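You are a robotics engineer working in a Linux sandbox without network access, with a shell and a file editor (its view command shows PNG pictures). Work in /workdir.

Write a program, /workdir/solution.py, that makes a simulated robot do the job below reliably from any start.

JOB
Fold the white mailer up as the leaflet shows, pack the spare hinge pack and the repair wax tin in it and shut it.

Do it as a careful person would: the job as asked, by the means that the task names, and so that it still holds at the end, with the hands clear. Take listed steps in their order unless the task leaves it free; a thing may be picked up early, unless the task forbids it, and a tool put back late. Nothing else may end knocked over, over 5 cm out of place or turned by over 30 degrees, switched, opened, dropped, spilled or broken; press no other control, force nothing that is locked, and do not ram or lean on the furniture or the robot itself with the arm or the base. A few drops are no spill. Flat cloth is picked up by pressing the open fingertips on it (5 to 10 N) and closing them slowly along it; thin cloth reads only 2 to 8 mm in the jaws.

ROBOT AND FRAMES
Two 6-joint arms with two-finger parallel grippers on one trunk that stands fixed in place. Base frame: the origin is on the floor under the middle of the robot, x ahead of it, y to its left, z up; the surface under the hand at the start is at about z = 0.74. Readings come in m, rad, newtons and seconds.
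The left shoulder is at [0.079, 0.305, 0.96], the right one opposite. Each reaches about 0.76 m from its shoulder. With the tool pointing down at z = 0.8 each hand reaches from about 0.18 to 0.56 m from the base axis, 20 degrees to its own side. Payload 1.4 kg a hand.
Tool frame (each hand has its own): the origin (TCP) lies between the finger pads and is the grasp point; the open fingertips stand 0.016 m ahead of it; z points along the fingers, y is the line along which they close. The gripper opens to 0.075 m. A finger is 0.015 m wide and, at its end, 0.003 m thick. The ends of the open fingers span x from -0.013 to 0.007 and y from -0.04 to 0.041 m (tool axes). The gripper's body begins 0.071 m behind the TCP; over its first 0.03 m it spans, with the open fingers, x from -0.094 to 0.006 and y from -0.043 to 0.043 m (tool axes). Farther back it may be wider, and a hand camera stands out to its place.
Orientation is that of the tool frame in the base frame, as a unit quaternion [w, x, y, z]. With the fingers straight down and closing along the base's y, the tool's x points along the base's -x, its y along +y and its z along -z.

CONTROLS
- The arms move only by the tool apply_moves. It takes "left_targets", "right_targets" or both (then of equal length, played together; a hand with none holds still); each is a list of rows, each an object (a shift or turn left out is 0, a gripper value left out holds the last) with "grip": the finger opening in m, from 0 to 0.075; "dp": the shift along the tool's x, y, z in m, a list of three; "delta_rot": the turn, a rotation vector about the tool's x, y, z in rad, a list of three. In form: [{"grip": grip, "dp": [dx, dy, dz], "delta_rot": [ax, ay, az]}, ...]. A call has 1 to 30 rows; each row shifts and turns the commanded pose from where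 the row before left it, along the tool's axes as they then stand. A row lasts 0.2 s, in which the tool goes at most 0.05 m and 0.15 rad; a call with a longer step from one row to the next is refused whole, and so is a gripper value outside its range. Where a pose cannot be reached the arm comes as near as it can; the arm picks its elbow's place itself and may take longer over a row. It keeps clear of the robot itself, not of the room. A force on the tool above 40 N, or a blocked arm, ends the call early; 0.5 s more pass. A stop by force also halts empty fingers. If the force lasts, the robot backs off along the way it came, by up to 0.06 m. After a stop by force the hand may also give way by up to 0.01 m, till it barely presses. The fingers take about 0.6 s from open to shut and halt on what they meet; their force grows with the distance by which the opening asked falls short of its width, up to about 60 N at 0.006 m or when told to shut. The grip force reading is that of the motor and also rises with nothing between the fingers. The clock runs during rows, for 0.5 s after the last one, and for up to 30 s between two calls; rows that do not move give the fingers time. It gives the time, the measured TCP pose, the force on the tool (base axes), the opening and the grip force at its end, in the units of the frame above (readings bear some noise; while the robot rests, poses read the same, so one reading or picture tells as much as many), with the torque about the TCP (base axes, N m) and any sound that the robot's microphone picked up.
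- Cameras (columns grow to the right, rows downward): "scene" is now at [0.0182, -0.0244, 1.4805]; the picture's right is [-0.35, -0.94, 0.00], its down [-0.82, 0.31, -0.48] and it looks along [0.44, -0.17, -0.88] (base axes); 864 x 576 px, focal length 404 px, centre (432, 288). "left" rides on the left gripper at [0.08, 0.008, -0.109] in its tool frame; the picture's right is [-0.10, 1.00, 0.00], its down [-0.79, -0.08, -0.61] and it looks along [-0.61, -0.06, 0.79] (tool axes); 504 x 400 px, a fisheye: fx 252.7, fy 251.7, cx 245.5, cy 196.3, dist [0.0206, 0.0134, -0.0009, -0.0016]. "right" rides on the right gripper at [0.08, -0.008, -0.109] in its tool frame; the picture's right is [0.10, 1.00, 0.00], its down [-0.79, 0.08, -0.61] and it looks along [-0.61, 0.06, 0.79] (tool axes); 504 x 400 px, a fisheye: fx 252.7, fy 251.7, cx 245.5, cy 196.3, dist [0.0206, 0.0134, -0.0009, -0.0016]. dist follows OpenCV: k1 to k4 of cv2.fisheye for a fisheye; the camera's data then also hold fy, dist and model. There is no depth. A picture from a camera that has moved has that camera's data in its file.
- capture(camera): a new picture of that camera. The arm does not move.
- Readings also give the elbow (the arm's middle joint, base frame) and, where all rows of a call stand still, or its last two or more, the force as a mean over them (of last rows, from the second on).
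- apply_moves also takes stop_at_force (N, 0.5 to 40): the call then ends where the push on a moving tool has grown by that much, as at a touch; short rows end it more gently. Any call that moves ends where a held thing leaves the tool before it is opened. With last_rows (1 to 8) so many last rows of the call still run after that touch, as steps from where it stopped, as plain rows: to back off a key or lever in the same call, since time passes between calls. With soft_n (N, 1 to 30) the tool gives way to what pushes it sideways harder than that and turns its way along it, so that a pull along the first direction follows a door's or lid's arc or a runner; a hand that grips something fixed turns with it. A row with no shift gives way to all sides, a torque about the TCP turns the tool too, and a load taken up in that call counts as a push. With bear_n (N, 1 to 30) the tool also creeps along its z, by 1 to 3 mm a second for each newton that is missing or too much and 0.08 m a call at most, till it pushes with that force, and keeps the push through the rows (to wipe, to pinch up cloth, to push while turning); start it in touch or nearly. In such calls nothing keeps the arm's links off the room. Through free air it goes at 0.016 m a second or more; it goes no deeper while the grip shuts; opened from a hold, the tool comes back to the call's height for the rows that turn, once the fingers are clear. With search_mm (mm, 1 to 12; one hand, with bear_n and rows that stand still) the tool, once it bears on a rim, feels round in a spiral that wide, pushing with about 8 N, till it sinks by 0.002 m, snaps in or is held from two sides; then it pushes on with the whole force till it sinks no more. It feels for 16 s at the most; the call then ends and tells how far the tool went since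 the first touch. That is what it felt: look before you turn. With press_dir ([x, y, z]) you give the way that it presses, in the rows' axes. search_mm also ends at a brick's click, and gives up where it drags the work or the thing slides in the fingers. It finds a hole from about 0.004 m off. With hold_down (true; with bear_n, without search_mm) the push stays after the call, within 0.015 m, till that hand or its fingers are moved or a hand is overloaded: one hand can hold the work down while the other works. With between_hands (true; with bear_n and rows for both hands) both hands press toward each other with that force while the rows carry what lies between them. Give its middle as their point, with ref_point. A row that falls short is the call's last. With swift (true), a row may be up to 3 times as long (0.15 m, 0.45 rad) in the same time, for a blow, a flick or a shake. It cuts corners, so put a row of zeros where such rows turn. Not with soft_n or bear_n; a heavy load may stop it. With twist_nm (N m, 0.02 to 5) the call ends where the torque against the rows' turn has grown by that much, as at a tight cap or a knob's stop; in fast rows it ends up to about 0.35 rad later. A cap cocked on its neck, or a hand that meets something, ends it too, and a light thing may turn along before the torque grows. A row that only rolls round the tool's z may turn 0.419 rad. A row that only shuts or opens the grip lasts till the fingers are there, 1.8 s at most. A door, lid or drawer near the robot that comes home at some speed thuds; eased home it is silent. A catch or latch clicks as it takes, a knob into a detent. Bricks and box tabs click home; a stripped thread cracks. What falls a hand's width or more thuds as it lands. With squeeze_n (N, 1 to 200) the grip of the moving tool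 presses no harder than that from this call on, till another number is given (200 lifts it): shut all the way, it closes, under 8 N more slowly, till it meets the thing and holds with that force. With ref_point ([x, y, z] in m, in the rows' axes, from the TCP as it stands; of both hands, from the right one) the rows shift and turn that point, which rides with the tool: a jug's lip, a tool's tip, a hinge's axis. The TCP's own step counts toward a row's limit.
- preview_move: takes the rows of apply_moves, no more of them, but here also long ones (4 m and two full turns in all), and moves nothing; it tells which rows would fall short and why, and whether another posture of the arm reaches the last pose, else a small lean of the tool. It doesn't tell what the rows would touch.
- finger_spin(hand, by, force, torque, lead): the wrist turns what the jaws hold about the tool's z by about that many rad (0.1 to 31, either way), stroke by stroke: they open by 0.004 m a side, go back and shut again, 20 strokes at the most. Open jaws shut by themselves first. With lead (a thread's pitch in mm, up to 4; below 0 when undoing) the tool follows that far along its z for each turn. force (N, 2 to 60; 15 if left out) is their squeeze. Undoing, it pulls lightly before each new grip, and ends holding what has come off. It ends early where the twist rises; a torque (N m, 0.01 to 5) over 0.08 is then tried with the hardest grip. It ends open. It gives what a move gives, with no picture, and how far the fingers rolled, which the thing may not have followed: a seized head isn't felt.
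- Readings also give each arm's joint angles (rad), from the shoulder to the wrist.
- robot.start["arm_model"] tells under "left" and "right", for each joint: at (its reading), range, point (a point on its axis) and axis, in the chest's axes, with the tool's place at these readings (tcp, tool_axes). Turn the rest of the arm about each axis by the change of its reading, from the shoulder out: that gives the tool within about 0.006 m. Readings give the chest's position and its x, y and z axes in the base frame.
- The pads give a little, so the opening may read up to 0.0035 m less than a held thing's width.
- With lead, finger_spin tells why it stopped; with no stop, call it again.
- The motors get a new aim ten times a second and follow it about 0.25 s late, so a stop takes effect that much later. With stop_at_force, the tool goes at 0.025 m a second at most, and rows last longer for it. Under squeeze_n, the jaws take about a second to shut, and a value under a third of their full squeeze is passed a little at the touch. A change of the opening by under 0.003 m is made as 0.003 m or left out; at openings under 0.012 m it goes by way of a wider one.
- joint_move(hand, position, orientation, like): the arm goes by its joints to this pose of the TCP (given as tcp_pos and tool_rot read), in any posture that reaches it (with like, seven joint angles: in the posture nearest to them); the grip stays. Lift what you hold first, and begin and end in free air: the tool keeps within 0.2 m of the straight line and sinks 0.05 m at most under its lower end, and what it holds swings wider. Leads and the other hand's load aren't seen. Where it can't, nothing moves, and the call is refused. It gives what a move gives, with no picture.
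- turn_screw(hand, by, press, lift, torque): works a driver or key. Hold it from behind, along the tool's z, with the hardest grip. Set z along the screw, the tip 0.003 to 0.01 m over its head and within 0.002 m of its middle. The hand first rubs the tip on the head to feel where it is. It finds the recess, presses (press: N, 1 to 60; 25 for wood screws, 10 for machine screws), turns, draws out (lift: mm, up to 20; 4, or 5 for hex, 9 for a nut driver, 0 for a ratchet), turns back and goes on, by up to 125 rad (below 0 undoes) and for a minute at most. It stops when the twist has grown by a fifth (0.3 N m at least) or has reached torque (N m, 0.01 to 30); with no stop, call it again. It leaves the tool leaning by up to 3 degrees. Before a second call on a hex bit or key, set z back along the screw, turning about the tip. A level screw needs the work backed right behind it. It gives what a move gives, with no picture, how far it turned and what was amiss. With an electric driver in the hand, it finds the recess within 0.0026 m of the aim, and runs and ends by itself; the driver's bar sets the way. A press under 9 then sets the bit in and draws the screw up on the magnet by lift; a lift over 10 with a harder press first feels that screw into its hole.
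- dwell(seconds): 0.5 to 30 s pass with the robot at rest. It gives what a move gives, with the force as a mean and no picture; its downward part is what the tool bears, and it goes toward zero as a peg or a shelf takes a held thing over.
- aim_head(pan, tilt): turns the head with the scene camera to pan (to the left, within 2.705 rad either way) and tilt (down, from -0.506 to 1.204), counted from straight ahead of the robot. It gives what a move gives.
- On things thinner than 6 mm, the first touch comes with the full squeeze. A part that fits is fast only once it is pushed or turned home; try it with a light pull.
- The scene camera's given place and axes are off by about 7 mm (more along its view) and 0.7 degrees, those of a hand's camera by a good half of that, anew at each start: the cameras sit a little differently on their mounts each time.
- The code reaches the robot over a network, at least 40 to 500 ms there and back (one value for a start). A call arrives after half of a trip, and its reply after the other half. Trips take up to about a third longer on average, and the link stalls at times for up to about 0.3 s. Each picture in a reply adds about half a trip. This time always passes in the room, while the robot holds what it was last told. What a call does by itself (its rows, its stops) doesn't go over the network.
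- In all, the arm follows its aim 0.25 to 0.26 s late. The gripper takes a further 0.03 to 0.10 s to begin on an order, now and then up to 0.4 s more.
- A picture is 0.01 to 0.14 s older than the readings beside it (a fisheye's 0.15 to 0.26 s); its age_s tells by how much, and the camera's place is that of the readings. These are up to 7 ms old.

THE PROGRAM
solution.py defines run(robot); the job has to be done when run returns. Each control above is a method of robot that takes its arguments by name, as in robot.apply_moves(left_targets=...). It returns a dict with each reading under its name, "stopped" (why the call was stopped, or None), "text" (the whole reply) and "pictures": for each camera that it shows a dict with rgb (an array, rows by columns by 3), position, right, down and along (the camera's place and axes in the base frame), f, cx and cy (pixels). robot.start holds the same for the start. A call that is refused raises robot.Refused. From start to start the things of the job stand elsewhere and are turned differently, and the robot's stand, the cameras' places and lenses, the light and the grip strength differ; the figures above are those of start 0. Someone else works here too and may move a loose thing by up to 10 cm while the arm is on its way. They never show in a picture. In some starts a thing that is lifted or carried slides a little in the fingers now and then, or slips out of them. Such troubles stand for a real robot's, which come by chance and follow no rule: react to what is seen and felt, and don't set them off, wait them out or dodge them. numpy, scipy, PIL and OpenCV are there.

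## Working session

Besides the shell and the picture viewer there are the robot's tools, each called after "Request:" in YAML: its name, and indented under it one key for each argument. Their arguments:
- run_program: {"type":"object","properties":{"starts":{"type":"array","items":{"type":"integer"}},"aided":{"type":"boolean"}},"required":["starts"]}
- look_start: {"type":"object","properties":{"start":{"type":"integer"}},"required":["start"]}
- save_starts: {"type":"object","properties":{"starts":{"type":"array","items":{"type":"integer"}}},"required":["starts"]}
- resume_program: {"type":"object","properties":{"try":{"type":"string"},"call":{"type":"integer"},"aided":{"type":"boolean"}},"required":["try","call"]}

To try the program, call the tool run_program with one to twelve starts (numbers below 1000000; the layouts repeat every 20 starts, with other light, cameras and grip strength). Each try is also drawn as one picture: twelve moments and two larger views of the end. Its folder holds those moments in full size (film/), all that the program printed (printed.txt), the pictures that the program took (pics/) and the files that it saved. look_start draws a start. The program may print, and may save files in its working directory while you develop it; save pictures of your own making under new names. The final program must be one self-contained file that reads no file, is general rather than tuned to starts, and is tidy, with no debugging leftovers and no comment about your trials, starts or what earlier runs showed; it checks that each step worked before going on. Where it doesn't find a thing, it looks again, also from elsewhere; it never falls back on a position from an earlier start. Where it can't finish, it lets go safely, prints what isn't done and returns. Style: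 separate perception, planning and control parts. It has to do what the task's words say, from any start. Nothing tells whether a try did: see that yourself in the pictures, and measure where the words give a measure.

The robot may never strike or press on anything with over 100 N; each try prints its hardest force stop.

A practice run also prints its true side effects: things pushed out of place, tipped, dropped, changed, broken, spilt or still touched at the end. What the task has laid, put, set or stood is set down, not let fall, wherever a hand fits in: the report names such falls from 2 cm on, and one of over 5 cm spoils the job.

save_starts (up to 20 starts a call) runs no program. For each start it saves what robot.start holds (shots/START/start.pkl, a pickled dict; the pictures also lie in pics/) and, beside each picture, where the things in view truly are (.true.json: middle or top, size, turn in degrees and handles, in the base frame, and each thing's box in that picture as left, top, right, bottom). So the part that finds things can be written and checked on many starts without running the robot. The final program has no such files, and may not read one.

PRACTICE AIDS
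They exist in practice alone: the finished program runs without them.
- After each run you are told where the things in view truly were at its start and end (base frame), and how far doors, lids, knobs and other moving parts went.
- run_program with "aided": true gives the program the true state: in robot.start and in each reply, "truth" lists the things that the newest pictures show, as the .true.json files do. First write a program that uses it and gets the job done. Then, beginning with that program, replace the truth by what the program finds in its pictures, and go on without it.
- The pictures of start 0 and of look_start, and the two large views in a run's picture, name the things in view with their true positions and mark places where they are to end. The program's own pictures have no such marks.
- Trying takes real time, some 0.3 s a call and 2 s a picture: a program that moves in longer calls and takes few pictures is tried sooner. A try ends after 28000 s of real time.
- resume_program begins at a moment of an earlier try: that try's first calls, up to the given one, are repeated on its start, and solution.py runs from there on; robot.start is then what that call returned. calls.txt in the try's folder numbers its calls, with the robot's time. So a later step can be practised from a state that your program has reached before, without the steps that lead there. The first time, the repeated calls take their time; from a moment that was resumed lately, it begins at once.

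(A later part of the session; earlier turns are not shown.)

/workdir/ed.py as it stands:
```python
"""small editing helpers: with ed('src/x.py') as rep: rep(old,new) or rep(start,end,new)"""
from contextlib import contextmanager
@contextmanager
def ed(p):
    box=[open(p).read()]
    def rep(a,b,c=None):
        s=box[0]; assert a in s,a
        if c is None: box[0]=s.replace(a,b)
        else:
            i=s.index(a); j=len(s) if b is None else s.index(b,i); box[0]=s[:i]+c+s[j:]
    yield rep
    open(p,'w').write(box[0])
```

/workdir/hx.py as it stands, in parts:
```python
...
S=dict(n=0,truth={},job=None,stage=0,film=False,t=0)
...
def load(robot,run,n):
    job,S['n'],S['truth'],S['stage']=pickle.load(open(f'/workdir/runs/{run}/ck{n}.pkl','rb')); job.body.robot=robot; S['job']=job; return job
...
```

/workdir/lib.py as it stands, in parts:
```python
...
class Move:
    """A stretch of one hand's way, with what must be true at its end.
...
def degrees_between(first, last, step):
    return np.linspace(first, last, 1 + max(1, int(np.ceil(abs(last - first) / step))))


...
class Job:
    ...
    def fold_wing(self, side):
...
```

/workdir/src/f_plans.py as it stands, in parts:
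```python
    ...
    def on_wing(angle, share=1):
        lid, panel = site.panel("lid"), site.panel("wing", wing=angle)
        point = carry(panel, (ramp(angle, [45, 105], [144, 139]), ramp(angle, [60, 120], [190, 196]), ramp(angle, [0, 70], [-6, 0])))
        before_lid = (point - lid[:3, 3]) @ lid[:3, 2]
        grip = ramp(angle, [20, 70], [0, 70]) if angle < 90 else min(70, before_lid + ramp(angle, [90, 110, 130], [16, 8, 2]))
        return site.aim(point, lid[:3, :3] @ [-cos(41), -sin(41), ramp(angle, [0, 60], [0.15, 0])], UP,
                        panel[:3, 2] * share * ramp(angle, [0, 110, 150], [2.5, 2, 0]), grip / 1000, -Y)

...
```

```bash
cd /workdir && cat src/f_planning.py src/f_plans.py
```

```text
# ------------------------------------------------------------------ planning

FRONT_PLACE = on_bench(0.376, 0.04, np.radians(-88))
BACK_PLACE = on_bench(0.355, 0, np.radians(-98))
BOX_PLACE = on_bench(0.39, 0, -np.pi / 2)
TURNING_SPOT = np.array([0.39, 0, BENCH])
GYRATION = 0.157
PARKED = (-0.9, 0, 1.9, 1.2, 1.57, 0)
READY = (0.4, 0, 1.9, 1.2, 1.57, 0)
LOOKOUTS = ((0.0, 0.9, 1.4, 1.3, 1.0, 1.1), (0.0, 0.3, 2.5, 0.1, 0.7, 1.7), (1.0, 0.9, 1.2, 1.3, 1.4, 0.5),
            (0.4, 0.5, 2.1, 1.1, 0.9, -1.7), (0.1, 0.8, 1.2, 1.0, 0.9, -1.3), (0.9, 0.3, 2.4, -0.1, 2.2, -1.0),
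            (0.4, 0.1, 2.5, -0.2, 2.1, -0.2), (1.0, 0.7, 1.8, -0.1, 2.3, 1.4))
CARD_IN_JAWS = (0.0012, 0.005)
ramp = np.interp


class Site:
    """One side of the mailer, for making aims in its frame (mm). The left side is mirrored into a right one."""

    def __init__(self, mailer, side="right", folds=None):
        self.mailer, self.side, self.mirror = mailer, side, np.array([SIDES[side], 1, 1])
        self.folds = {name.removeprefix(side + "_"): angle for name, angle in (folds or {}).items()}

    def panel(self, name, **folds):
        """A panel's pose, with some folds other than they are now."""
        def full(part):
            return part if part in PANELS else "right_" + part

        now = {part: angle for part, angle in self.folds.items() if not part.startswith((OTHER[self.side], "base"))}
        return panel_poses({full(part): angle for part, angle in {**now, **folds}.items()})[full(name)]

    def way(self, vector):
        return self.mailer[:3, :3] @ (self.mirror * vector)

    def shift(self, *millimetres):
        return self.way(millimetres) / 1000

    def point(self, millimetres):
        return self.mailer[:3, 3] + self.shift(*millimetres)

    def local(self, point):
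        return carry(inverse(self.mailer), point) * self.mirror * 1000

    def aim(self, point, along, camera, push=(0, 0, 0), grip=0.0, finger=None, effort=0):
        """The fingertips point 'along' with the camera toward 'camera'.

        With 'finger', the point is the inner edge of the open fingertip that lies that way.
        """
        rotation, at = axes(self.way(along), self.way(camera)), TIP.copy()
        if finger is not None:
            at[1] = np.sign(rotation[:, 1] @ self.way(finger)) * grip / 2
        return Aim(self.point(point), rotation, at, self.way(push), grip, effort=effort)

    def aim_on(self, panel, point, along, camera, **more):
        """An aim that is fixed to a panel."""
        return self.aim(carry(panel, point), panel[:3, :3] @ along, panel[:3, :3] @ camera, **more)


def lean(x=0, y=0):
    """Downward, and by these degrees toward +x and +y."""
    return unit([np.tan(np.radians(x)), np.tan(np.radians(y)), -1])


def degrees_between(first, last, step):
    return np.linspace(first, last, 1 + max(1, int(np.ceil(abs(last - first) / step))))


def arrive(aim, offset):
    """From free air, by way of a point at this offset, to just short of an aim."""
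    loose = replace(aim, push=np.zeros(3), effort=0)
    return [Move([loose.moved(offset, free=True)], pace=0.04, wait=0),
            Move([loose.moved(unit(offset) * 0.008)], pace=0.012, settle=True)]


def behind(aim, distance):
    return -aim.rotation[:, 2] * distance


def press(aim, force, offset):
    """Bear down at an aim: lightly first, for a finger that finds nothing there would fly on."""
    steps = ((3, 0.004, 0.011), (min(force, 8), 0.01, 0.014), (force, 0.01, 0.02))
    return arrive(aim, offset) + [Move([aim.moved(0, push=-push * UP)], pace, slack=slack) for push, pace, slack in steps]


def posture(arm, q, grip=0.0):
    tool = arm.true_tool(np.array(q))
    return Aim(carry(tool, TIP), tool[:3, :3], grip=grip, free=True)


def from_above(arm, point):
    """An aim for the shut fingers at a point, leaning outward as the reach demands, or None beyond the reach."""
    out = (point - arm.shoulder) * [1, 1, 0]
    lean, out = 200 * max(0, np.linalg.norm(out) - 0.45), unit(out)
    # At a great lean the camera must be beside the fingers, or it would meet the bench.
    aim = Aim(point, axes(out * sin(lean) - UP * cos(lean), -out if lean < 36 else np.cross(out, UP) * arm.sign), grip=0.0)
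    return aim if all(arm.readings_for(aim.moved(UP * z).tool, 0.08) is not None for z in (0, 0.045)) else None


def edge_stroke(arm, blank, edge, outward, angle):
    """Aims for a fingertip on the bench that draws an edge of the flat blank round, and the turn that they give.

    The stroke never leads away from the robot: pushed that way, the soft arm digs its fingers in.
    """
    middle, way = carry(blank, BLANK_MIDDLE), np.sign(angle)
    lever = np.cross(outward, edge - middle)[2]
    if way * lever < 0.1:
        return [], 0
    pivot = middle + np.cross(outward, UP) * GYRATION ** 2 / lever
    aims, reached = [], 0
    for swept in np.r_[-way * 0.045, np.linspace(0, angle, 2 + int(abs(angle) / 0.06))]:
        spin = turn(UP * swept)
        point, normal = pivot + spin @ (edge - pivot), spin @ outward
        heading, drift = unit(way * np.cross(UP, point - pivot)), pivot + spin @ (middle - pivot) - TURNING_SPOT
        aim, out = from_above(arm, point), (point - arm.shoulder) * [1, 1, 0]
        if (aim is None or point[0] < 0.27 or np.linalg.norm(out) > 0.62 or heading @ unit(out) > 0.1
                or np.linalg.norm(drift) > 0.09):
            break
        half_finger = np.abs(normal @ aim.rotation) @ [0.01, 0.003, 0]
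        aims.append(aim.moved(normal * half_finger, push=2 * heading - 2 * UP))
        reached = abs(swept) if len(aims) > 1 else 0
    return aims, reached


def plan_swing(arms, blank, angle):
    """The hand and the stroke that turn the flat blank by as much of the angle as can be done at once."""
    name = "left" if angle > 0 else "right"
    edges = [((220, 63), (0, 1)), ((225, -62), (0, -1)), ((93, 288), (1, 0)), ((153.5, 222), (1, 0)),
             ((168, -100), (1, 0)), ((130, -129), (0.08, -1)), ((155, 121), (0.49, 0.87)), ((135, 159), (0.79, -0.61))]
    sites = [Site(blank, side) for side in SIDES]
    aims, reached = max((edge_stroke(arms[name], blank, site.point((*edge, 0)), site.way((*outward, 0)), angle)
                         for edge, outward in edges for site in sites), key=lambda stroke: stroke[1])
    if not reached:
        raise Trouble("no edge of the flat mailer can be drawn round")
    return name, aims


# Holding the mailer down

LIFT_HOLD = {"front": ((40, 25), (-25, 0), 20), "back": ((35, 5), (-25, 15), 18)}
PUSH_HOLD = {"front": ((92, 16), (-35, 0), 25), "back": ((195, 20), (-25, 0), 25, -Y)}
ROLL_HOLD = ((45, 0), (-10, 26), 18)
WING_HOLD = ((0, -15), (-14, 24), 14)


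def hold_flat(site, point, tilts, force, camera=(0.4, -1, 0)):
    return press(site.aim((*point, CARD), lean(*tilts), camera), force, UP * 0.09)


def hold_floor(site, point, tilts, force):
    """A fingertip on the floor of the box, between its walls."""
    aim = site.aim((*point, CARD), lean(*tilts), -Y)
    return press(aim, force, behind(aim, 0.1))


def leave_floor(site):
    aim = site.aim((*ROLL_HOLD[0], CARD), lean(*ROLL_HOLD[1]), -Y)
    return [Move([aim, aim.moved(behind(aim, 0.1))], pace=0.015, wait=0)]


def hold_side_wall(site):
    """The top edge of a side between the barely open fingertips, clear of the lid's way."""
    aim = site.aim((99, -12, 68), lean(-34, 10), -Y, grip=0.009, finger=-X)
    return press(aim, 16, behind(aim, 0.06))


def on_front_wall(site, angle, grip=0.0, force=0):
    return site.aim(carry(site.panel("front", front=angle), (62, -108, CARD / 2)), lean(-25, 0), X, -force * UP, grip)


def hold_front_wall(site, target=None):
    """Pinch the front wall and stand it upright; with a target, first take the mailer there by it."""
    now = site.folds["front"]
    around = on_front_wall(site, now, 0.035)
    moves = arrive(around, UP * 0.06) + [Move([around, on_front_wall(site, now)], wait=3, jaws=CARD_IN_JAWS)]
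    if target is not None:
        there = Site(target, site.side)
        moves += [Move([on_front_wall(where, now).moved(UP * 0.003) for where in (site, there)], pace=0.006, settle=True)]
        site = there
    return moves + [Move([on_front_wall(site, now), on_front_wall(site, max(now, 89), force=6)])]


def tip_box(site, angle):
    """With the front wall in the jaws, tip the box about this side's crease, so that the other side rises."""
    crease = pose(place=site.mirror * (0.1083, 0, 0))
    tipped = Site(site.mailer @ crease @ pose(turn(Y * np.radians(angle) * site.mirror[0])) @ inverse(crease), site.side)
    return [Move([on_front_wall(tipped, max(site.folds["front"], 89), force=2)], pace=0.005)]


# The front and back walls

def pry_ear(site, y, tilt):
    """Press one open finger against a flat ear's cut edge and take the edge up along its arc."""
    crease, edge, top = 104.8, 168, 68

    def at(x, z, push=(0, 0, 0)):
        return site.aim((x, y, z), lean(-10, tilt), -Y, push, 0.07, X)

    def on_arc(angle):
        out, up = X * cos(angle) + UP * sin(angle), UP * cos(angle) - X * sin(angle)
        x, _, z = out * (edge - crease)
        return at(crease + x, 1 + z, 1.2 * up - out * ramp(angle, [22, 35, 60], [5, 3.5, 2]))

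    first, last = at(edge + 6, 0), replace(on_arc(top), push=np.zeros(3))
    arc = [on_arc(angle) for angle in (3, 6, 10, 15, 20, *degrees_between(30, top, 13))]
    return arrive(first, UP * 0.04) + [
        Move([first, first.moved(0, push=-2.5 * UP)], pace=0.005),
        Move([at(edge, 0, (-5, 0, -2))], pace=0.004), Move([at(edge, 0.5, (-5, 0, 0))], pace=0.004),
        Move(arc, pace=0.008),
        Move([last.moved(site.shift(3, 0, 12)), last.moved(site.shift(55, 0, 6))], pace=0.012)]


def lift_wall(site, wall):
    """Raise the flat front or back wall a little, with its ear for a handle."""
    ear, way = wall + "_ear", {"front": -1, "back": 1}[wall]
    bend, slant, top, tilt = {"front": (55, 12, 38, -10), "back": (50, 15, 66, 0)}[wall]

    def on_ear(angle, x, grip=0.0, ear_angle=bend):
        panel = site.panel(ear, **{wall: angle, ear: ear_angle})
        return site.aim_on(panel, (x, 106 * way, CARD / 2), (-cos(slant), -sin(slant), 0), -Y, grip=grip)

    now = max(site.folds[wall], 0)
    return pry_ear(site, 92 * way, tilt) + [
        Move([on_ear(now, 175, 0.05, 38), on_ear(now, 150, 0.04, 40), on_ear(now, 135, 0.03, 45), on_ear(now, 133, 0.012)]),
        Move([on_ear(now, 133)], wait=3, jaws=CARD_IN_JAWS),
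        Move([on_ear(angle, 133) for angle in degrees_between(now, top, 13)], pace=0.008),
        Move([on_ear(0.55 * top, 133), on_ear(0.5 * top, 133, 0.02, 45), on_ear(0.45 * top, 180, 0.04, 38),
              on_ear(0.45 * top, 200, 0.02, 50)], pace=0.008),
        *flatten_ear(site, wall, 0.43 * top, 35)[1:]]


def flatten_ear(site, wall, angle, bend):
    """Press an ear back in line with its wall, or it would stop the wall at upright."""
    ear, way = wall + "_ear", {"front": -1, "back": 1}[wall]

    def on_ear(ear_angle, force=0):
        point = carry(site.panel(ear, **{wall: angle, ear: ear_angle}), (148, 80 * way, CARD))
        return site.aim(point, lean(-25, min(8 * way, 0)), -Y, -force * UP)

    above = on_ear(bend).moved(UP * 0.03)
    return [Move([above.moved(UP * 0.03, free=True)], pace=0.04),
            Move([above, on_ear(bend), on_ear(15), on_ear(0, 1), on_ear(10).moved(UP * 0.03)], pace=0.012)]


def push_front_wall(site, top):
    """Get a fingertip under the raised front wall and fold it over to 'top', for it springs back."""
    def on_wall(angle, share=1.0, effort=0):
        panel = site.panel("front", front=angle)
        point = carry(panel, (-25, -ramp(angle, [15, 60], [129, 121]), ramp(angle, [15, 30, 60, 90], [-11, -10, -5, 0])))
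        push = panel[:3, :3] @ [0, ramp(angle, [15, 45, 70], [4, 2.5, 0]), ramp(angle, [15, 30], [2.3, 4.5])]
        return site.aim(point, lean(-22, 15), (1, -0.1, 0), push * share, 0.07, -Y, effort)

    start = max(15, site.folds["front"] - 8)
    first = on_wall(start, 0).moved(site.shift(0, -9, 0))
    return arrive(first, UP * 0.05) + [
        Move([first]), Move([on_wall(start)], pace=0.008),
        Move([on_wall(angle) for angle in degrees_between(start, 90, 13)[1:]], pace=0.008, slack=0.025),
        Move([on_wall(angle, effort=9) for angle in (102, 114, 126, 138, top - 6, top)]),
        Move([on_wall(130, 0.5), on_wall(100, 0), on_wall(70, 0), on_wall(70, 0).moved(UP * 0.03)])]


def push_back_wall(site, top):
    """Reach in behind the raised lid from the side and fold the back wall over to 'top'."""
    def on_wall(angle, share=1.0, aside=0, effort=0):
        panel, y = site.panel("back", back=angle), ramp(angle, [30, 80, 130], [222, 205, 128])
        point = carry(panel, (ramp(angle, [15, 30, 60, 130], [135, 130, 105, 85]) + aside, y,
                              ramp(angle, [30, 60, 120, 150], [-15, -20, -8, -3])))
        dip = ramp(angle, [30, 90, 150], [18, 25, 45])
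        along = (-cos(dip), np.tan(np.radians(ramp(angle, [30, 75], [15, 0]))), -sin(dip))
        return site.aim(point, along, -Y, panel[:3, 2] * share * ramp(angle, [30, 60, 150], [0, 200, 280]) / (y - 66), effort=effort)

    start = np.clip(site.folds["back"] - 6, 20, 65)
    over = [angle for angle in (95, 110, 122, 134, 144) if angle < top - 4] + [top]
    return [Move([on_wall(max(start, 30), 0, 80).moved(0, free=True)], pace=0.04, wait=0),
            Move([on_wall(start, 0, 50), on_wall(start, 0)], pace=0.012),
            Move([on_wall(angle) for angle in degrees_between(start, 80, 15)[1:]], pace=0.012, slack=0.03),
            Move([on_wall(angle, effort=9) for angle in over]),
            Move([on_wall(min(top, 130), 0.5), on_wall(min(top, 105), 0), on_wall(75, 0), on_wall(70, 0, 60)], pace=0.012)]


# The ears and the sides

def push_front_ear(site, top):
    def on_ear(angle, share=1):
        panel = site.panel("front_ear", front=max(site.folds["front"], 89), front_ear=angle)
        point = carry(panel, (ramp(angle, [30, 150], [150, 147]), -102.4, -5))
        return site.aim(point, lean(ramp(angle, [0, 90], [-8, -25]), 0), X, panel[:3, 2] * share * ramp(angle, [0, 160], [1.2, 2]))

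    now = min(site.folds["front_ear"], 85)
    first = on_ear(now - 22, 0)
    return arrive(first, UP * 0.06) + [
        Move([first, *map(on_ear, degrees_between(now, 150, 18))], wait=2, slack=0.03),
        Move([on_ear(160), on_ear(top)], wait=2),
        Move([on_ear(angle, 0) for angle in (150, 120, 90, 65)] + [on_ear(65, 0).moved(UP * 0.04)], pace=0.015)]


def push_back_ear(site, top):
    """The finger comes in under the lid's wing and pushes low, where it tilts the back wall least."""
    def on_ear(angle, share=1):
        panel = site.panel("back_ear", back_ear=angle)
        point = carry(panel, (ramp(angle, [0, 90], [155, 150]), 80.4, ramp(angle, [90, 150], [-8, -3])))
        along = lean(ramp(angle, [30, 80, 130], [-46, -34, -18]), ramp(angle, [0, 60, 130], [-3, 24, 32]))
        camera = (ramp(angle, [45, 130], [0, 1]), ramp(angle, [45, 130], [-1, -0.2]), 0)
        return site.aim(point, along, camera, panel[:3, 2] * share * ramp(angle, [0, 160], [1.2, 2]))

    now = min(site.folds["back_ear"], 85)
    first = on_ear(now - 18, 0)
    outside = first.moved(behind(first, 0.07))
    return [Move([outside.moved(site.shift(30, -120 * cos(max(now, 0)), 30), free=True), outside], pace=0.04, wait=0),
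            Move([first], settle=True),
            Move([on_ear(angle) for angle in degrees_between(now, 150, 17)], wait=2, slack=0.03),
            Move([on_ear(160), on_ear(top)], wait=2),
            Move([on_ear(angle, 0) for angle in (150, 120, 90, 65)], pace=0.015)]


def straighten_back_wall(site):
    """Take the back wall by its ear and stand it upright."""
    def on_ear(wall, ear, grip=0.0, force=0):
        aim = site.aim_on(site.panel("back_ear", back=wall, back_ear=ear), (152, 108, CARD / 2), (-sin(38), -cos(38), 0), X, grip=grip)
        return aim.moved(0, push=-force * UP)

    wall, ear = site.folds["back"], site.folds["back_ear"]
    around = on_ear(wall, ear, 0.035)
    return arrive(around, behind(around, 0.07)) + [
        Move([around, on_ear(wall, ear)], wait=3, jaws=CARD_IN_JAWS),
        Move([on_ear((wall + 91) / 2, 91), on_ear(91, 90), on_ear(91, 90, force=8)], pace=0.006)]


def on_flap(site, outer, rolled=0, share=1):
    """The inner finger behind a side flap's inner wall; as that rolls over, the outer finger backs the outer wall."""
    top, slope = min(0.9 * rolled, 95), outer + rolled
    panel = site.panel("inner", outer=outer, top=top, inner=rolled - top)
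    point = carry(panel, (ramp(slope, [20, 60, 200, 240], [232, 226, 226, 236]), -5, ramp(rolled, [0, 70], [-6, 0])))
    grip = ramp(slope, [45, 80], [0, 70])
    if rolled >= 90:
        grip = min(grip, ramp(rolled, [90, 108, 125, 180], [124, 116, 112, 111]) - point[0])
    push = (panel[:3, 2] * (ramp(rolled, [0, 80, 110, 150], [3, 3.5, 3, 0]) if rolled else 1.5)
            - X * ramp(rolled, [40, 80, 110, 130], [0, 1.5, 1.5, 0]))
    along = lean(ramp(slope, [20, 90, 150], [-40, -8, 0]), ramp(slope, [20, 60], [12, 28]))
    return site.aim(point, along, -Y, push * share, grip / 1000, -X)


def raise_flap(site, start, end, rolled=0):
    first = on_flap(site, start, rolled, 0)
    outside = first.moved(site.shift(40, 0, 0))
    return arrive(outside, UP * 0.06) + [
        Move([outside, first], pace=0.015),
        Move([on_flap(site, outer, rolled) for outer in degrees_between(start, end, 13)[1:]])]


def lift_side(site):
    """Bend the flat side flap of the tipped box, so that it stays clear of the bench."""
    last = on_flap(site, 30, share=0)
    return raise_flap(site, 11, 58) + [Move([on_flap(site, 42, share=0), last, last.moved(site.shift(45, 0, 0))], pace=0.015)]


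def regain_side(site):
    """After a side has sprung back from its roll, the outer finger stands it up and the inner one comes down on it."""
    def on_outer(angle, tilts, force, grip=0.072):
        point = carry(site.panel("outer", outer=angle), (165, -5, 0))
        return site.aim(point, lean(*tilts), -Y, -force * X, grip, X)

    now = site.folds["outer"]
    first = on_outer(now - 12, (-42, 18), 0).moved(UP * 0.008)
    return arrive(first, site.shift(20, 0, 50)) + [
        Move([first, *(on_outer(angle, (ramp(angle, [50, 90], [-42, -30]), 22), 3) for angle in degrees_between(now, 90, 13))], pace=0.008),
        Move([on_outer(90, (-15, 26), 3, 0.062), on_outer(90, (0, 28), 2, 0.055)], pace=0.006, slack=0.02)]


def astride(site, grip, z, force=0):
    """The fingers on both sides of a rolled side, the outer one flat against it."""
    return site.aim((110 - max(grip, 0.009) * 500, -5, z), lean(0, 26), -Y, -force * UP, grip)


def roll_side(site):
    """Stand the raised side flap up and roll its inner wall over the ears, ending astride the wall."""
    bent = site.folds["top"] + site.folds["inner"]
    bent = min(bent, 120) if bent > 25 else 0
    moves = regain_side(site) if bent > 75 else raise_flap(site, min(site.folds["outer"] - 1, 70), 90, bent)
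    for stretch in ((15, 30, 45, 60, 75, 90), (105, 120), (135, 150)):
        if bent <= 75 or stretch[-1] > 120:
            moves += [Move([on_flap(site, 90, rolled) for rolled in stretch if rolled > bent], pace=0.008, slack=0.027)]
    return moves + [Move([astride(site, 0.032, 12)], pace=0.004)]


def pinch_side(site):
    """From astride a rolled side, pinch it shut; then hold it lightly and draw its tabs down into their slots."""
    return [Move([astride(site, 0.006, 12), astride(site, 0, 13)], pace=0.002, wait=2, jaws=(0.006, 0.0105)),
            Move([astride(site, 0, 17)], wait=3, squeeze=12),
            Move([astride(site, 0, 15, 15)], pace=0.005, wait=2, squeeze=12),
            Move([astride(site, 0, 15, 4)], squeeze=12), Move([astride(site, 0.03, 15).moved(site.shift(10, 0, 0))], pace=0.02, wait=3)]


def lock_side(site):
    def around(z):
        return astride(site, 0.036, z).moved(site.shift(8, 0, 0))

    return arrive(around(75), UP * 0.025) + [Move([around(15)], slack=0.02), *pinch_side(site)]


def seat_side(site):
    aim = site.aim((104, -8, 70), lean(0, 14), X, grip=0.03)
    return press(aim, 20, behind(aim, 0.05))


# Packing

def grasp(arm, place, thing):
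    """Open fingers low on both sides of a thing, leaning as they will in the box."""
    out = unit((place[:3, 3] - arm.shoulder) * [1, 1, 0])
    way = out if thing is TIN else place[:3, 0] * np.sign(place[:3, 0] @ out)
    return Aim(place[:3, 3] + UP * 0.007 + way * 0.005, axes(way * sin(28) - UP * cos(28), -way), grip=0.075)


def put_in(site, around, thing):
    """Take a thing from the bench, past the lid's wing, and set it down on its side of the box."""
    def over(point, force=0, grip=0.0):
        return site.aim(point, lean(0, 28), -Y, -force * UP, grip)

    def holding(aims, **more):
        return Move(aims, squeeze=12, carrying=True, jaws=(thing.size[1] - 0.006, thing.size[1] + 0.004), **more)

    held = around.moved(0, grip=0.0)
    return [Move([around.moved(UP * 0.025)], pace=0.012, settle=True), Move([around], slack=0.008),
            holding([held], wait=5), holding([held.moved(UP * 0.025)], pace=0.012),
            holding([over((230, -20, 35)), over((190, -20, 98)), over((38, -10, 98)), over((38, 10, 85))], pace=0.02, settle=True),
            holding([over((38, 10, 20))], slack=0.015), holding([over((38, 10, 10), 2)], pace=0.005, slack=0.012),
            Move([over((38, 10, 10), grip=0.063)], wait=3), Move([over((38, 10, 40), grip=0.063)], pace=0.015)]


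def put_aside(site):
    """Set what the hand holds down on the bench, beside the box."""
    def over(x, z, force=0, grip=0.0):
        return site.aim((x, ramp(z, [30, 110], [20, -20]), z), lean(0, 28), -Y, -force * UP, grip)

    return [Move([over(230, 110), over(260, 30)], pace=0.02, squeeze=12), Move([over(260, 7, 2)], pace=0.005, squeeze=12),
            Move([over(260, 7, grip=0.075)], wait=3)]


# The lid

def push_wing(site, top):
    """One finger takes the wing round while the other comes to back the lid."""
    def on_wing(angle, share=1):
        lid, panel = site.panel("lid"), site.panel("wing", wing=angle)
        point = carry(panel, (ramp(angle, [45, 105], [144, 139]), ramp(angle, [60, 120], [190, 196]), ramp(angle, [0, 70], [-6, 0])))
        before_lid = (point - lid[:3, 3]) @ lid[:3, 2]
        grip = ramp(angle, [20, 70], [0, 70]) if angle < 90 else min(70, before_lid + ramp(angle, [90, 110, 130], [16, 8, 2]))
        return site.aim(point, lid[:3, :3] @ [-cos(41), -sin(41), ramp(angle, [0, 60], [0.15, 0])], UP,
                        panel[:3, 2] * share * ramp(angle, [0, 110, 150], [2.5, 2, 0]), grip / 1000, -Y)

    now = min(site.folds["wing"], 85)
    first, last = on_wing(now - 15, 0), on_wing(80, 0)
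    return [Move([first.moved(site.shift(90, -80 * cos(now), 30), free=True), first.moved(site.shift(60, 0, 20))], pace=0.03, wait=0),
            Move([first], pace=0.015, settle=True),
            Move([on_wing(angle) for angle in degrees_between(now, 105, 15)], pace=0.008, slack=0.03),
            *(Move([on_wing(angle)], pace=0.006) for angle in (120, 135, 150)),
            Move([on_wing(160), on_wing(top)], pace=0.004, wait=2),
            Move([on_wing(140, 0), on_wing(110, 0), last, last.moved(site.shift(40, -15, 20))], pace=0.015)]


def bend_tuck(site, top):
    """Pinch the tuck flap by its corner and turn it about its crease."""
    slant, now = 63, site.folds["tuck"]

    def on_tuck(angle, grip=0.0, short=0):
        point = (66 + short * sin(slant), 293 + short * cos(slant), CARD / 2)
        return site.aim_on(site.panel("tuck", tuck=angle), point, (-sin(slant), -cos(slant), 0), (-cos(slant), sin(slant), 0), grip=grip)

    rest = 0.55 * top
    return [Move([on_tuck(now, 0.05, 90).moved(0, free=True), on_tuck(now, 0.05, 20), on_tuck(now, 0.05)], pace=0.03, settle=True),
            Move([on_tuck(now)], wait=3, jaws=CARD_IN_JAWS),
            Move([on_tuck(angle) for angle in degrees_between(now, top, 15)], pace=0.008),
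            Move([on_tuck(rest + 18), on_tuck(rest + 2), on_tuck(rest, 0.035), on_tuck(rest, 0.035, 40)], pace=0.012)]


def shut_lid(site):
    """The open fingers fork over lid and tuck flap, steer the flap in behind the front wall and press the lid home."""
    def fork(lid, tuck, off=0, effort=6):
        folds = dict(back=ramp(lid, [0, 15], [site.folds["back"], 91]), lid=lid, tuck=tuck)
        panel, point = site.panel("lid", **folds), carry(site.panel("tuck", **folds), (-10, 303, -1 - off))
        tilt, slant = ramp(tuck, [62, 75, 110], [0, 7, 27]), ramp(lid, [0, 50], [32, 22])
        across = Y * cos(tilt) + UP * sin(tilt)
        grip = min(72, (carry(panel, (0, 200, -1)) - point) @ panel[:3, 2] / (across @ panel[:3, 2])) if lid > 20 and effort else 72
        push = (0, ramp(lid, [20, 45, 57], [-0.8, 1, 3]), ramp(lid, [0, 45], [-1.5, -2])) if effort else (0, 0, 0)
        return site.aim(point, np.cross(across, X) * cos(slant) - X * sin(slant), X, push, grip / 1000, -Y, effort)

    lid, tuck = site.folds["lid"], site.folds["tuck"]
    first = fork(lid, tuck, off=15, effort=0)
    way = ((5, tuck + 5), (18, tuck + 10), (32, tuck / 2 + 37), (42, 66), (48, 75), (52, 86),
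           (54, 98), (56, 110), (60, 111), (64, 111), (68, 110))
    return [Move([first.moved(site.shift(100, -20, 50), free=True), first.moved(UP * 0.03), first], pace=0.03),
            Move([fork(*step) for step in way if step[0] > min(lid, 45) and step[1] > tuck], slack=0.012),
            *press_lid(site, 68)[2:]]


def press_lid(site, start):
    def on_lid(angle, force):
        point = carry(site.panel("lid", back=90, lid=angle), (-10, 232, -1))
        return site.aim(point, lean(-22, ramp(angle, [68, 78, 90], [20, 10, 5])), X, -force * UP, 0.072, Y)

    return arrive(on_lid(start, 0), UP * 0.04) + [
        Move([on_lid(max(angle, start), force)], pace=0.006) for angle, force in ((start, 3), (78, 4), (90, 5), (92, 12), (92, 0))]


def side_view(site):
    """The hand's camera looks across the box, where a lid that stands ajar shows against the bench."""
    return [Move([site.aim((190, 20, 160), lean(-48, 5), (1, -0.35, 0), grip=0.075).moved(0, free=True)], pace=0.04, wait=3)]
```

```bash
cd /workdir && cat src/e_control.py; cat hx.py; cat p.sh; cat full.py; cat build.sh
```

```text
# ------------------------------------------------------------------- control

STIFFNESS = np.array([80, 80, 80, 10, 10, 10.0])
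DROOP = np.array([0, -5, -3, -1, 0, 0]) * 1e-3
FRICTION = np.array([5.3, 4.5, 11, 17.5, 19, 15]) * 1e-3
FRICTION_PER_LOAD = np.array([0, 6.0, 3.0, 5.0, 0, 0]) * 1e-3


@dataclass
class Aim:
    """Where the tool's point 'at' truly is to be, and with what force it is to push there.

    A free aim is reached by turning the joints evenly, any other one along a straight line.
    With 'effort' the hand pushes up to that much harder (N) where something holds it back.
    """
    point: np.ndarray
    rotation: np.ndarray
    at: np.ndarray = field(default_factory=TIP.copy)
    push: np.ndarray = field(default_factory=lambda: np.zeros(3))
    grip: float = None
    free: bool = False
    effort: float = 0

    @property
    def tool(self):
        return pose(self.rotation, self.point - self.rotation @ self.at)

    def moved(self, shift, **changes):
        return replace(self, point=self.point + shift, **changes)


@dataclass
class Move:
    """A stretch of one hand's way, with what must be true at its end.

    pace is the longest step of one row; jaws is the range of the opening; slack is the greatest miss.
    """
    aims: list
    pace: float = 0.01
    wait: int = 1
    settle: bool = False
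    squeeze: float = 200
    carrying: bool = False
    jaws: tuple = (-1, 1)
    slack: float = np.inf


class Hand:
    """Turns aims into commands for one soft arm, leading each joint by its friction and its load."""

    def __init__(self, name, reading):
        self.name, self.arm = name, Arm(name)
        self.read(reading)
        self.at, self.grip = TIP, self.width
        self.start_afresh()

    def start_afresh(self):
        """Take the measured pose as the commanded one, as the robot does after a stop."""
        self.command = self.arm.tool(self.q)
        self.goal, self.turning_point = self.q.copy(), self.q.copy()
        self.ways, self.trim, self.load, self.push = np.zeros(6), np.zeros(6), np.zeros(6), np.zeros(3)

    def read(self, reading):
        self.q = self.arm.joints(pose(from_quaternion(reading[self.name + "_tool_rot"]), reading[self.name + "_tcp_pos"]))
        self.width, self.joint_angles = reading[self.name + "_width"], list(reading[self.name + "_joint angles"])

    def tool(self):
        return self.arm.true_tool(self.q, self.ways)

    def tip(self):
        return carry(self.tool(), self.at)

    def here(self):
        return Aim(self.tip(), self.arm.true_tool(self.goal)[:3, :3], self.at)

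    def miss(self):
        """How far the working point is from where it was sent."""
        return self.tip() - carry(self.arm.true_tool(self.goal), self.at)

    def readings_for(self, aim):
        """Joint readings for an aim; the tool leans a little where the wrist is at its limit."""
        across = unit(np.cross(aim.point - self.arm.shoulder, UP)) * np.sign(self.arm.joints(aim.tool)[3])
        for lean in np.arange(0, 0.25, 0.01):
            q = self.arm.readings_for(replace(aim, rotation=turn(across * lean) @ aim.rotation).tool, 0.04)
            if q is not None:
                return q
        raise Trouble(f"the {self.name} hand can't reach {np.round(aim.point, 3)}")

    def rows_needed(self, aim, pace):
        way = np.linalg.norm(aim.point - carry(self.arm.true_tool(self.goal), aim.at))
        swing = np.abs(self.readings_for(aim) - self.goal).max()
        squeeze = 0 if aim.grip is None else abs(aim.grip - self.grip)
        press = np.linalg.norm(aim.push - self.push)
        return int(np.ceil(max((way + 0.002 * press) / pace, swing / min(0.12, 6 * pace), squeeze / (2 * pace), press / 4, 0.5)))

    def friction(self, q):
        return FRICTION + BACKLASH + FRICTION_PER_LOAD * np.abs(self.arm.weight_torques(q))

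    def lead(self, q):
        """The command that brings the joints to readings q."""
        moved = np.abs(q - self.turning_point) > 0.0015
        self.ways = np.where(moved, np.sign(q - self.turning_point), self.ways)
        self.turning_point = np.where(moved, q, self.turning_point)
        pushing = self.load + self.arm.levers(q, self.at) @ self.push / STIFFNESS
        ahead = q + DROOP + self.trim + self.friction(q) * self.ways + pushing
        return self.arm.tool(np.clip(ahead, JOINT_LOW + 0.005, JOINT_HIGH - 0.005))

    def commands(self, aim, count):
        """(commanded pose, grip) for each of count steps to the aim."""
        first, last = self.goal, self.readings_for(aim)
        start = self.arm.true_tool(first)
        origin, spin = carry(start, aim.at), turn_vector(start[:3, :3].T @ aim.rotation)
        push, load, grip, steps = self.push, self.load, self.grip, []
        self.at = aim.at
        for u in np.arange(1, count + 1) / count:
            if aim.free:
                q = first + (last - first) * u
                self.trim = self.trim * (1 - u)
            else:
                between = replace(aim, point=origin + (aim.point - origin) * u, rotation=start[:3, :3] @ turn(spin * u))
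                q = self.readings_for(between)
            self.push = push + (aim.push - push) * u
            self.load = load if aim.effort else load * (1 - u)
            self.grip = grip if aim.grip is None else grip + (aim.grip - grip) * u
            steps.append((self.lead(q), self.grip))
        self.goal = last
        return steps

    def take_up_load(self, before, limit):
        """From how the joints came from 'before' toward their goal, add the load that they met, up to limit (N)."""
        went = np.where(np.abs(self.q - before) > 0.002, np.sign(self.q - before), 0)
        short = self.goal + BACKLASH * self.ways - self.q
        sliding = short + self.friction(self.q) * (self.ways - went)
        self.load = self.load + np.where(went != 0, sliding, np.where(np.sign(short) == self.ways, short, 0))
        levers = self.arm.levers(self.goal, self.at)
        force = np.linalg.solve(levers.T @ (levers / STIFFNESS[:, None]), levers.T @ self.load)
        self.load = self.load * min(1, limit / (np.linalg.norm(force) + 1e-9))
        self.ways, self.turning_point = np.where(went != 0, went, self.ways), self.q.copy()

    def correction(self):
        """A command that takes out what the joints still miss."""
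        short = self.goal + BACKLASH * self.ways - self.q
        wrong = np.abs(short) > 0.002
        self.trim = self.trim + np.where(wrong & (np.sign(short) == self.ways), short, 0)
        self.ways = np.where(wrong, np.sign(short), self.ways)
        self.turning_point = self.goal.copy()
        return self.lead(self.goal), self.grip


class Body:
    """Both hands and the head."""

    def __init__(self, robot):
        self.robot = robot
        self.hands = {name: Hand(name, robot.start) for name in SIDES}
        self.clicks = 0

    def call(self, control, **arguments):
        try:
            reply = getattr(self.robot, control)(**arguments)
        except self.robot.Refused as refusal:
            raise Trouble(f"{control} was refused: {refusal}") from refusal
        if "left_tcp_pos" in reply:
            for hand in self.hands.values():
                hand.read(reply)
            self.clicks += sum(line.count("click") for line in re.findall(r"heard.*", reply["text"]))
        return reply

    def picture(self, camera):
        return Picture(self.call("capture", camera=camera)["pictures"][camera])

    def move(self, paths, pace=0.02, wait=0, **options):
        """Take each hand named in paths through its aims; pace is the longest step of one row."""
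        paths = {name: path if isinstance(path, list) else [path] for name, path in paths.items()}
        steps = {name: [] for name in paths}
        for i in range(max(map(len, paths.values()))):
            aims = {name: path[min(i, len(path) - 1)] for name, path in paths.items()}
            count = max(self.hands[name].rows_needed(aim, pace) for name, aim in aims.items())
            for name, aim in aims.items():
                steps[name] += self.hands[name].commands(aim, count)
        self.send({name: s + s[-1:] * wait for name, s in steps.items()}, **options)

    def play(self, name, moves):
        hand = self.hands[name]
        for move in moves:
            if move.aims[0].effort:
                for aim in move.aims:
                    self.labour(name, aim)
            else:
                self.move({name: move.aims}, move.pace, move.wait, carrying=move.carrying, squeeze_n=move.squeeze)
            if move.settle:
                self.settle(name)
            if not move.jaws[0] <= hand.width <= move.jaws[1]:
                raise Trouble(f"the {name} hand's jaws stand at {hand.width * 1000:.1f} mm")
            if np.linalg.norm(hand.miss()) > move.slack:
                raise Trouble(f"the {name} hand is held back by {np.linalg.norm(hand.miss()) * 1000:.0f} mm")

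    def labour(self, name, aim):
        """Take a hand to its aim against a load that isn't known."""
        hand = self.hands[name]
        for _ in range(3):
            before = hand.q
            self.move({name: aim}, pace=0.008, wait=1)
            hand.take_up_load(before, aim.effort)
            if np.linalg.norm(hand.miss()) < 0.004:
                break

    def settle(self, name):
        """Bring a hand that hangs in free air exactly to its aim."""
        hand = self.hands[name]
        for _ in range(3):
            if np.linalg.norm(hand.miss()) > 0.002:
                self.send({name: [hand.correction()] * 2})

    def anchor(self, name):
        """Rows are relative, so give a hand in free air its commanded pose outright."""
        hand = self.hands[name]
        self.call("joint_move", hand=name, position=hand.command[:3, 3].tolist(),
                  orientation=to_quaternion(hand.command[:3, :3]).tolist(), like=hand.joint_angles)

    def rows(self, steps):
        """Cut the way through the commanded poses into rows that the robot takes."""
        rows, now = [], {name: self.hands[name].command for name in steps}
        for together in zip(*steps.values()):
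            ways = {name: difference(now[name], tool) for name, (tool, _) in zip(steps, together)}
            parts = 1 + int(max(max(np.linalg.norm(w[:3]) / 0.048, np.linalg.norm(w[3:]) / 0.145) for w in ways.values()))
            rows += [{name: (now[name] @ nudge(ways[name] * (k + 1) / parts), grip)
                      for name, (_, grip) in zip(steps, together)} for k in range(parts)]
            now = {name: rows[-1][name][0] for name in steps}
        return rows

    def send(self, steps, carrying=False, **options):
        """Play the commanded poses. Card that slides out of the jaws doesn't end the move, unless it is carried."""
        rows = self.rows(steps)
        while rows:
            targets = {name + "_targets": [] for name in steps}
            for row in rows[:30]:
                for name, (tool, grip) in row.items():
                    step = difference(self.hands[name].command, tool)
                    self.hands[name].command = tool
                    targets[name + "_targets"].append({"dp": step[:3].tolist(), "delta_rot": step[3:].tolist(),
                                                       "grip": float(np.clip(grip, 0, 0.075))})
            reply = self.call("apply_moves", **targets, **options)
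            slipped = re.search(r"row (\d+).*left the tool", reply["stopped"] or "")
            if slipped and not carrying:
                for name in steps:
                    self.hands[name].command = self.hands[name].arm.tool(self.hands[name].q)
                rows = self.rows({name: [row[name] for row in rows[int(slipped[1]) - 1:]] for name in steps})
            elif reply["stopped"] or "out of reach" in reply["text"]:
                for name in steps:
                    self.hands[name].start_afresh()
                    if not reply["stopped"]:
                        self.anchor(name)
                raise Trouble(f"a move was cut short: {reply['stopped'] or 'out of reach'}")
            else:
                rows = rows[30:]


"""dev harness: truth, logs, checkpoints"""
import pickle, sys, traceback, time, os
import lib
from lib import *
np.set_printoptions(precision=3,suppress=True,linewidth=220)
S=dict(n=0,truth={},job=None,stage=0,film=False,t=0)
TRUE={'front':'front wall','back':'back wall','lid':'lid','tuck':'tuck flap'}
for s in SIDES: TRUE.update({f'{s}_{a}':f'{s} {b}' for a,b in (('front_ear','front ear'),('back_ear','back ear'),('outer','outer wall'),('top','wall top'),('inner','inner wall'),('wing','lid wing'))})
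ABB={n:(''.join(w[0] for w in n.split('_')) if '_' in n else n[0].upper()) for n in PANELS}; ABB['base']='O'
def tr(*a):
    with open('trace.txt','a') as f: print(*a,file=f)
def say(*a): print(*a); tr(*a)
_call=Body.call
def call(self,control,**kw):
    try: r=_call(self,control,**kw)
    finally: S['n']+=1
    if control=='capture':
        S['truth'].update({t['name'].replace('white mailer ',''):dict(t,n=S['n']) for t in r.get('truth',[])}); S['shot']=r['pictures'][kw['camera']]
    if 'left_tcp_pos' in r:
        S['last']=r; S['t']=r.get('time_s',0)
        for l in r['text'].split('\n'):
            if l.strip() and not l.startswith(('time_s','left_','right_','chest','head pan','left joints allow','right joints allow','stops so far')): say('  !',S['n'],l[:200])
    return r
Body.call=call
def save(name,**more):
    j=S['job']; pickle.dump(dict(S['shot'],truth=dict(S['truth']),n=S['n'],head=j.head,mailer=j.mailer,folds=dict(j.folds),**more),open(name+'.pkl','wb'))
def fresh(): return {k:S['truth'][v]['now'] for k,v in TRUE.items() if v in S['truth'] and S['truth'][v]['n']>=S['n']-1}
def where():
    m=S['truth'].get('white mailer')
    return f"@{m['centre'][0]*1000:.0f},{m['centre'][1]*1000:.0f},{m['centre'][2]*1000:.0f},{m['yaw']:.0f}"+(f" tilt{m['tilt']}" if m.get('tilt') else '') if m else ''
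_observe=Job.observe
def observe(self,*guesses,**changed):
    before=dict(self.folds); place=self.mailer; t=time.process_time(); r=_observe(self,*guesses,**changed); T=fresh()
    save('o%04d'%S['n'],before=before,place=place,changed=changed,guesses=guesses,locked=list(self.locked),blind=np.packbits(self.blind))
    show=[k for k,a in self.folds.items() if k in changed or abs(a-T.get(k,a))>4 or abs(a-before[k])>3]
    m=S['truth'].get('white mailer'); p=self.mailer
    say(f"   see {p[0,3]*1000:.0f},{p[1,3]*1000:.0f},{np.degrees(yaw_of(p)):.0f}"+(f"({(p[0,3]-m['centre'][0])*1000:.0f},{(p[1,3]-m['centre'][1])*1000:.0f},{np.degrees(yaw_of(p))-m['yaw']:.0f})" if m else ''),f'm{r*100:.0f}',
        ' '.join(f"{ABB[k]}{self.folds[k]:.0f}"+(f"({T[k]:.0f})" if k in T and abs(T[k]-self.folds[k])>1.5 else '' if k in T else '?') for k in show))
    return r
Job.observe=observe
_lid=Job.observe_lid
def observe_lid(self):
    _lid(self); save('s%04d'%S['n'],place=self.mailer,cam=S.get('cam')); say(f"   side L{self.folds['lid']:.0f} T{self.folds['tuck']:.0f}",{k:round(v) for k,v in ((k,S['truth'].get(TRUE[k],{}).get('now',-1)) for k in ('lid','tuck'))})
Job.observe_lid=observe_lid
_from=Job.look_from
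def look_from(self,name):
    p=_from(self,name); S['cam']=p.place; return p
Job.look_from=look_from
def ckpt(job):
    r=job.body.robot; job.body.robot=None; pickle.dump((job,S['n'],S['truth'],S['stage']),open(f"ck{S['n']}.pkl",'wb')); job.body.robot=r
_work=Job.work
def work(self,*steps):
    main=[s for s in steps if not s[1].__name__.startswith(('hold','tip_box'))] or steps
    ckpt(self); say(S['n'],main[0][0][0],main[0][1].__name__,*[a for a in main[0][2:] if isinstance(a,(str,int))]); return _work(self,*steps)
Job.work=work
_pack=Job.pack
def pack(self,thing):
    ckpt(self); say(S['n'],'pack',thing.hand)
    try: _pack(self,thing)
    finally:
        t=S['truth'].get(thing.name)
        if t: say('   at',np.round(Site(self.mailer).local(np.array(t['centre']))),t['yaw'],t.get('tilt'))
Job.pack=pack
def state(job,h):
    hand=job.hands[h]; R=job.mailer[:3,:3].T; i=lambda v:','.join(str(int(round(x))) for x in v); site=Site(job.mailer,h)
    J=hand.arm.levers(hand.goal,hand.at); load=np.linalg.solve(J.T@(J/STIFFNESS[:,None]),J.T@hand.load)
    return f"{h[0]}[{i(site.local(hand.tip()))}] m[{i(R@hand.miss()*1000*site.mirror)}] P[{i(R@(hand.push+load)*site.mirror)}] F[{i(R@S['last'][h+'_wrist_force']*site.mirror)}] w{hand.width*1000:.1f}"
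def snap(job):
    if not S['film']: return ''
    job.body.picture('scene'); save('f%04d'%S['n']); return ' '.join(f'{ABB[k]}{a:.0f}' for k,a in fresh().items() if abs(a-job.folds[k])>2.5)+' '+where()
_play=Body.play
def play(self,name,moves):
    for i,m in enumerate(moves):
        try: _play(self,name,[m])
        finally:
            if S['job'].mailer is not None and not m.aims[0].effort: tr('     ',S['n'],f'm{i}',state(S['job'],name),snap(S['job']) if S['job'].blind is not None else '')
Body.play=play
_labour=Body.labour
def labour(self,name,aim):
    _labour(self,name,aim); tr('       ',S['n'],state(S['job'],name),snap(S['job']))
Body.labour=labour
_back=Job.back_off
def back_off(self,name):
    _back(self,name)
    if S['film']: tr('      back',S['n'],state(self,name),snap(self))
Job.back_off=back_off
def load(robot,run,n):
    job,S['n'],S['truth'],S['stage']=pickle.load(open(f'/workdir/runs/{run}/ck{n}.pkl','rb')); job.body.robot=robot; S['job']=job; return job
def new(robot):
    S['job']=Job(robot); return S['job']
def stages(job,first=None,last=99):
    first=S['stage'] if first is None else first
    for i,(name,stage) in enumerate(job.stages()):
        if first<=i<=last: S['stage']=i; stage()
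    say('END',S['n'],f"t{S['t']:.0f}",' '.join(f'{ABB[k]}{a:.0f}' for k,a in fresh().items()),where())
def guard(f):
    def run(robot):
        try: f(robot)
        except Trouble as e: say('TROUBLE',S['n'],e)
        except Exception: print(traceback.format_exc(chain=False)[-700:])
        print(' '*3000)
    return run
for d in $(./last.sh ${1:-1}); do echo "== $d"; tr -s ' ' < $d/printed.txt; done
import sys; sys.path.insert(0,'/workdir')
from hx import *
@guard
def run(robot):
    stages(new(robot))
cat /workdir/src/[a-z]_*.py > /workdir/lib.py
```

```bash
cd /workdir && python - <<'E'
from ed import ed
with ed('src/f_plans.py') as rep:
    rep("WING_HOLD = ((0, -15), (-14, 24), 14)\n","")
    rep("""    def on_wing(angle, share=1):
        lid, panel""","""    def on_wing(angle, share=1, effort=0):
        lid, panel""")
    rep("""[2.5, 2, 0]), grip / 1000, -Y)""","""[2.5, 2, 0]), grip / 1000, -Y, effort)""")
    rep("""            Move([on_wing(angle) for angle in degrees_between(now, 105, 15)], pace=0.008, slack=0.03),
""","""            Move([on_wing(angle, effort=3) for angle in degrees_between(now, 105, 15)], slack=0.02),
""")
E
sh build.sh
cat > solution.py <<'E'
import sys; sys.path.insert(0,'/workdir')
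from hx import *
@guard
def run(robot):
    job=load(robot,'072_start16',779); S['film']=True
    job.fold_wing('left'); job.fold_wing('right')
E
```

```text
(no output)
```

Request:
resume_program:
  try: "072_start16"
  call: 779
  aided: true

```text
start 16: the program ran to its end; ended at 1809 s after 114 calls; force stops 0; side effects: none; picture: runs/076_start16/film.png
truly, at the start (base frame, m): white mailer middle [0.445, -0.268, 0.741], turned 9.0 degrees; spare hinge pack middle [0.372, 0.167, 0.75], turned 140.0 degrees; white mailer inside top [0.444, -0.264, 0.743], turned 9.0 degrees; repair wax tin middle [0.437, -0.516, 0.749], turned 80.0 degrees; white mailer left lid wing middle [0.293, -0.093, 0.741], turned to 0.0 degrees (shut 90.0, open 0.0); white mailer tuck flap middle [0.398, 0.018, 0.741], turned to -0.0 degrees (shut 90.0, open 0.0); white mailer lid middle [0.413, -0.075, 0.741], turned to 0.0 degrees (shut 90.0, open 0.0); white mailer left front ear middle [0.328, -0.387, 0.741], turned to -0.0 degrees (shut 90.0, open 0.0); white mailer left back ear middle [0.296, -0.194, 0.741], turned to 0.0 degrees (shut 90.0, open 0.0); white mailer left wall top middle [0.27, -0.297, 0.741], turned to 0.0 degrees (shut 90.0, open 0.0); white mailer left inner wall middle [0.236, -0.303, 0.741], turned to 0.0 degrees (shut 90.0, open 0.0); white mailer left outer wall middle [0.306, -0.291, 0.741], turned to 0.0 degrees (shut 90.0, open 0.0); white mailer back wall middle [0.429, -0.171, 0.741], turned to -0.0 degrees (shut 90.0, open 0.0); white mailer front wall middle [0.461, -0.366, 0.741], turned to 0.0 degrees (shut 90.0, open 0.0); white mailer right lid wing middle [0.533, -0.054, 0.741], turned to 0.0 degrees (shut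 90.0, open 0.0); white mailer right back ear middle [0.562, -0.15, 0.741], turned to 0.0 degrees (shut 90.0, open 0.0)
truly, at the end (base frame, m): white mailer middle [0.375, 0.0, 0.741], turned -88.0 degrees; spare hinge pack middle [0.376, 0.039, 0.753], turned -179.0 degrees; white mailer inside top [0.379, 0.0, 0.743], turned -88.0 degrees; repair wax tin middle [0.377, -0.04, 0.752], turned 106.0 degrees; white mailer left wall top middle [0.372, 0.106, 0.807], turned to 89.7 degrees (shut 90.0, open 0.0); white mailer right wall top middle [0.377, -0.105, 0.807], turned to 88.1 degrees (shut 90.0, open 0.0)
truly, parts that move: white mailer left lid wing turns from 90 (shut) to 0 (open) degrees: 0 at the start, 0 to 168.3 on the way, 91.4 at the end; white mailer tuck flap turns from 90 (shut) to 0 (open) degrees: -0 at the start, -1 to -0 on the way, -1 at the end; white mailer lid turns from 90 (shut) to 0 (open) degrees: 0 at the start, -2.4 to 11.6 on the way, -1.3 at the end; white mailer left front ear turns from 90 (shut) to 0 (open) degrees: -0 at the start, -0 to -0 on the way, -0 at the end; white mailer left back ear turns from 90 (shut) to 0 (open) degrees: 0 at the start, 0 to 0 on the way, 0 at the end; white mailer left wall top turns from 90 (shut) to 0 (open) degrees: 0 at the start, 0 to 89.7 on the way, 89.7 at the end; white mailer left inner wall turns from 90 (shut) to 0 (open) degrees: 0 at the start, 0 to 89.7 on the way, 89.7 at the end; white mailer left outer wall turns from 90 (shut) to 0 (open) degrees: 0 at the start, 0 to 89.6 on the way, 89.6 at the end
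```

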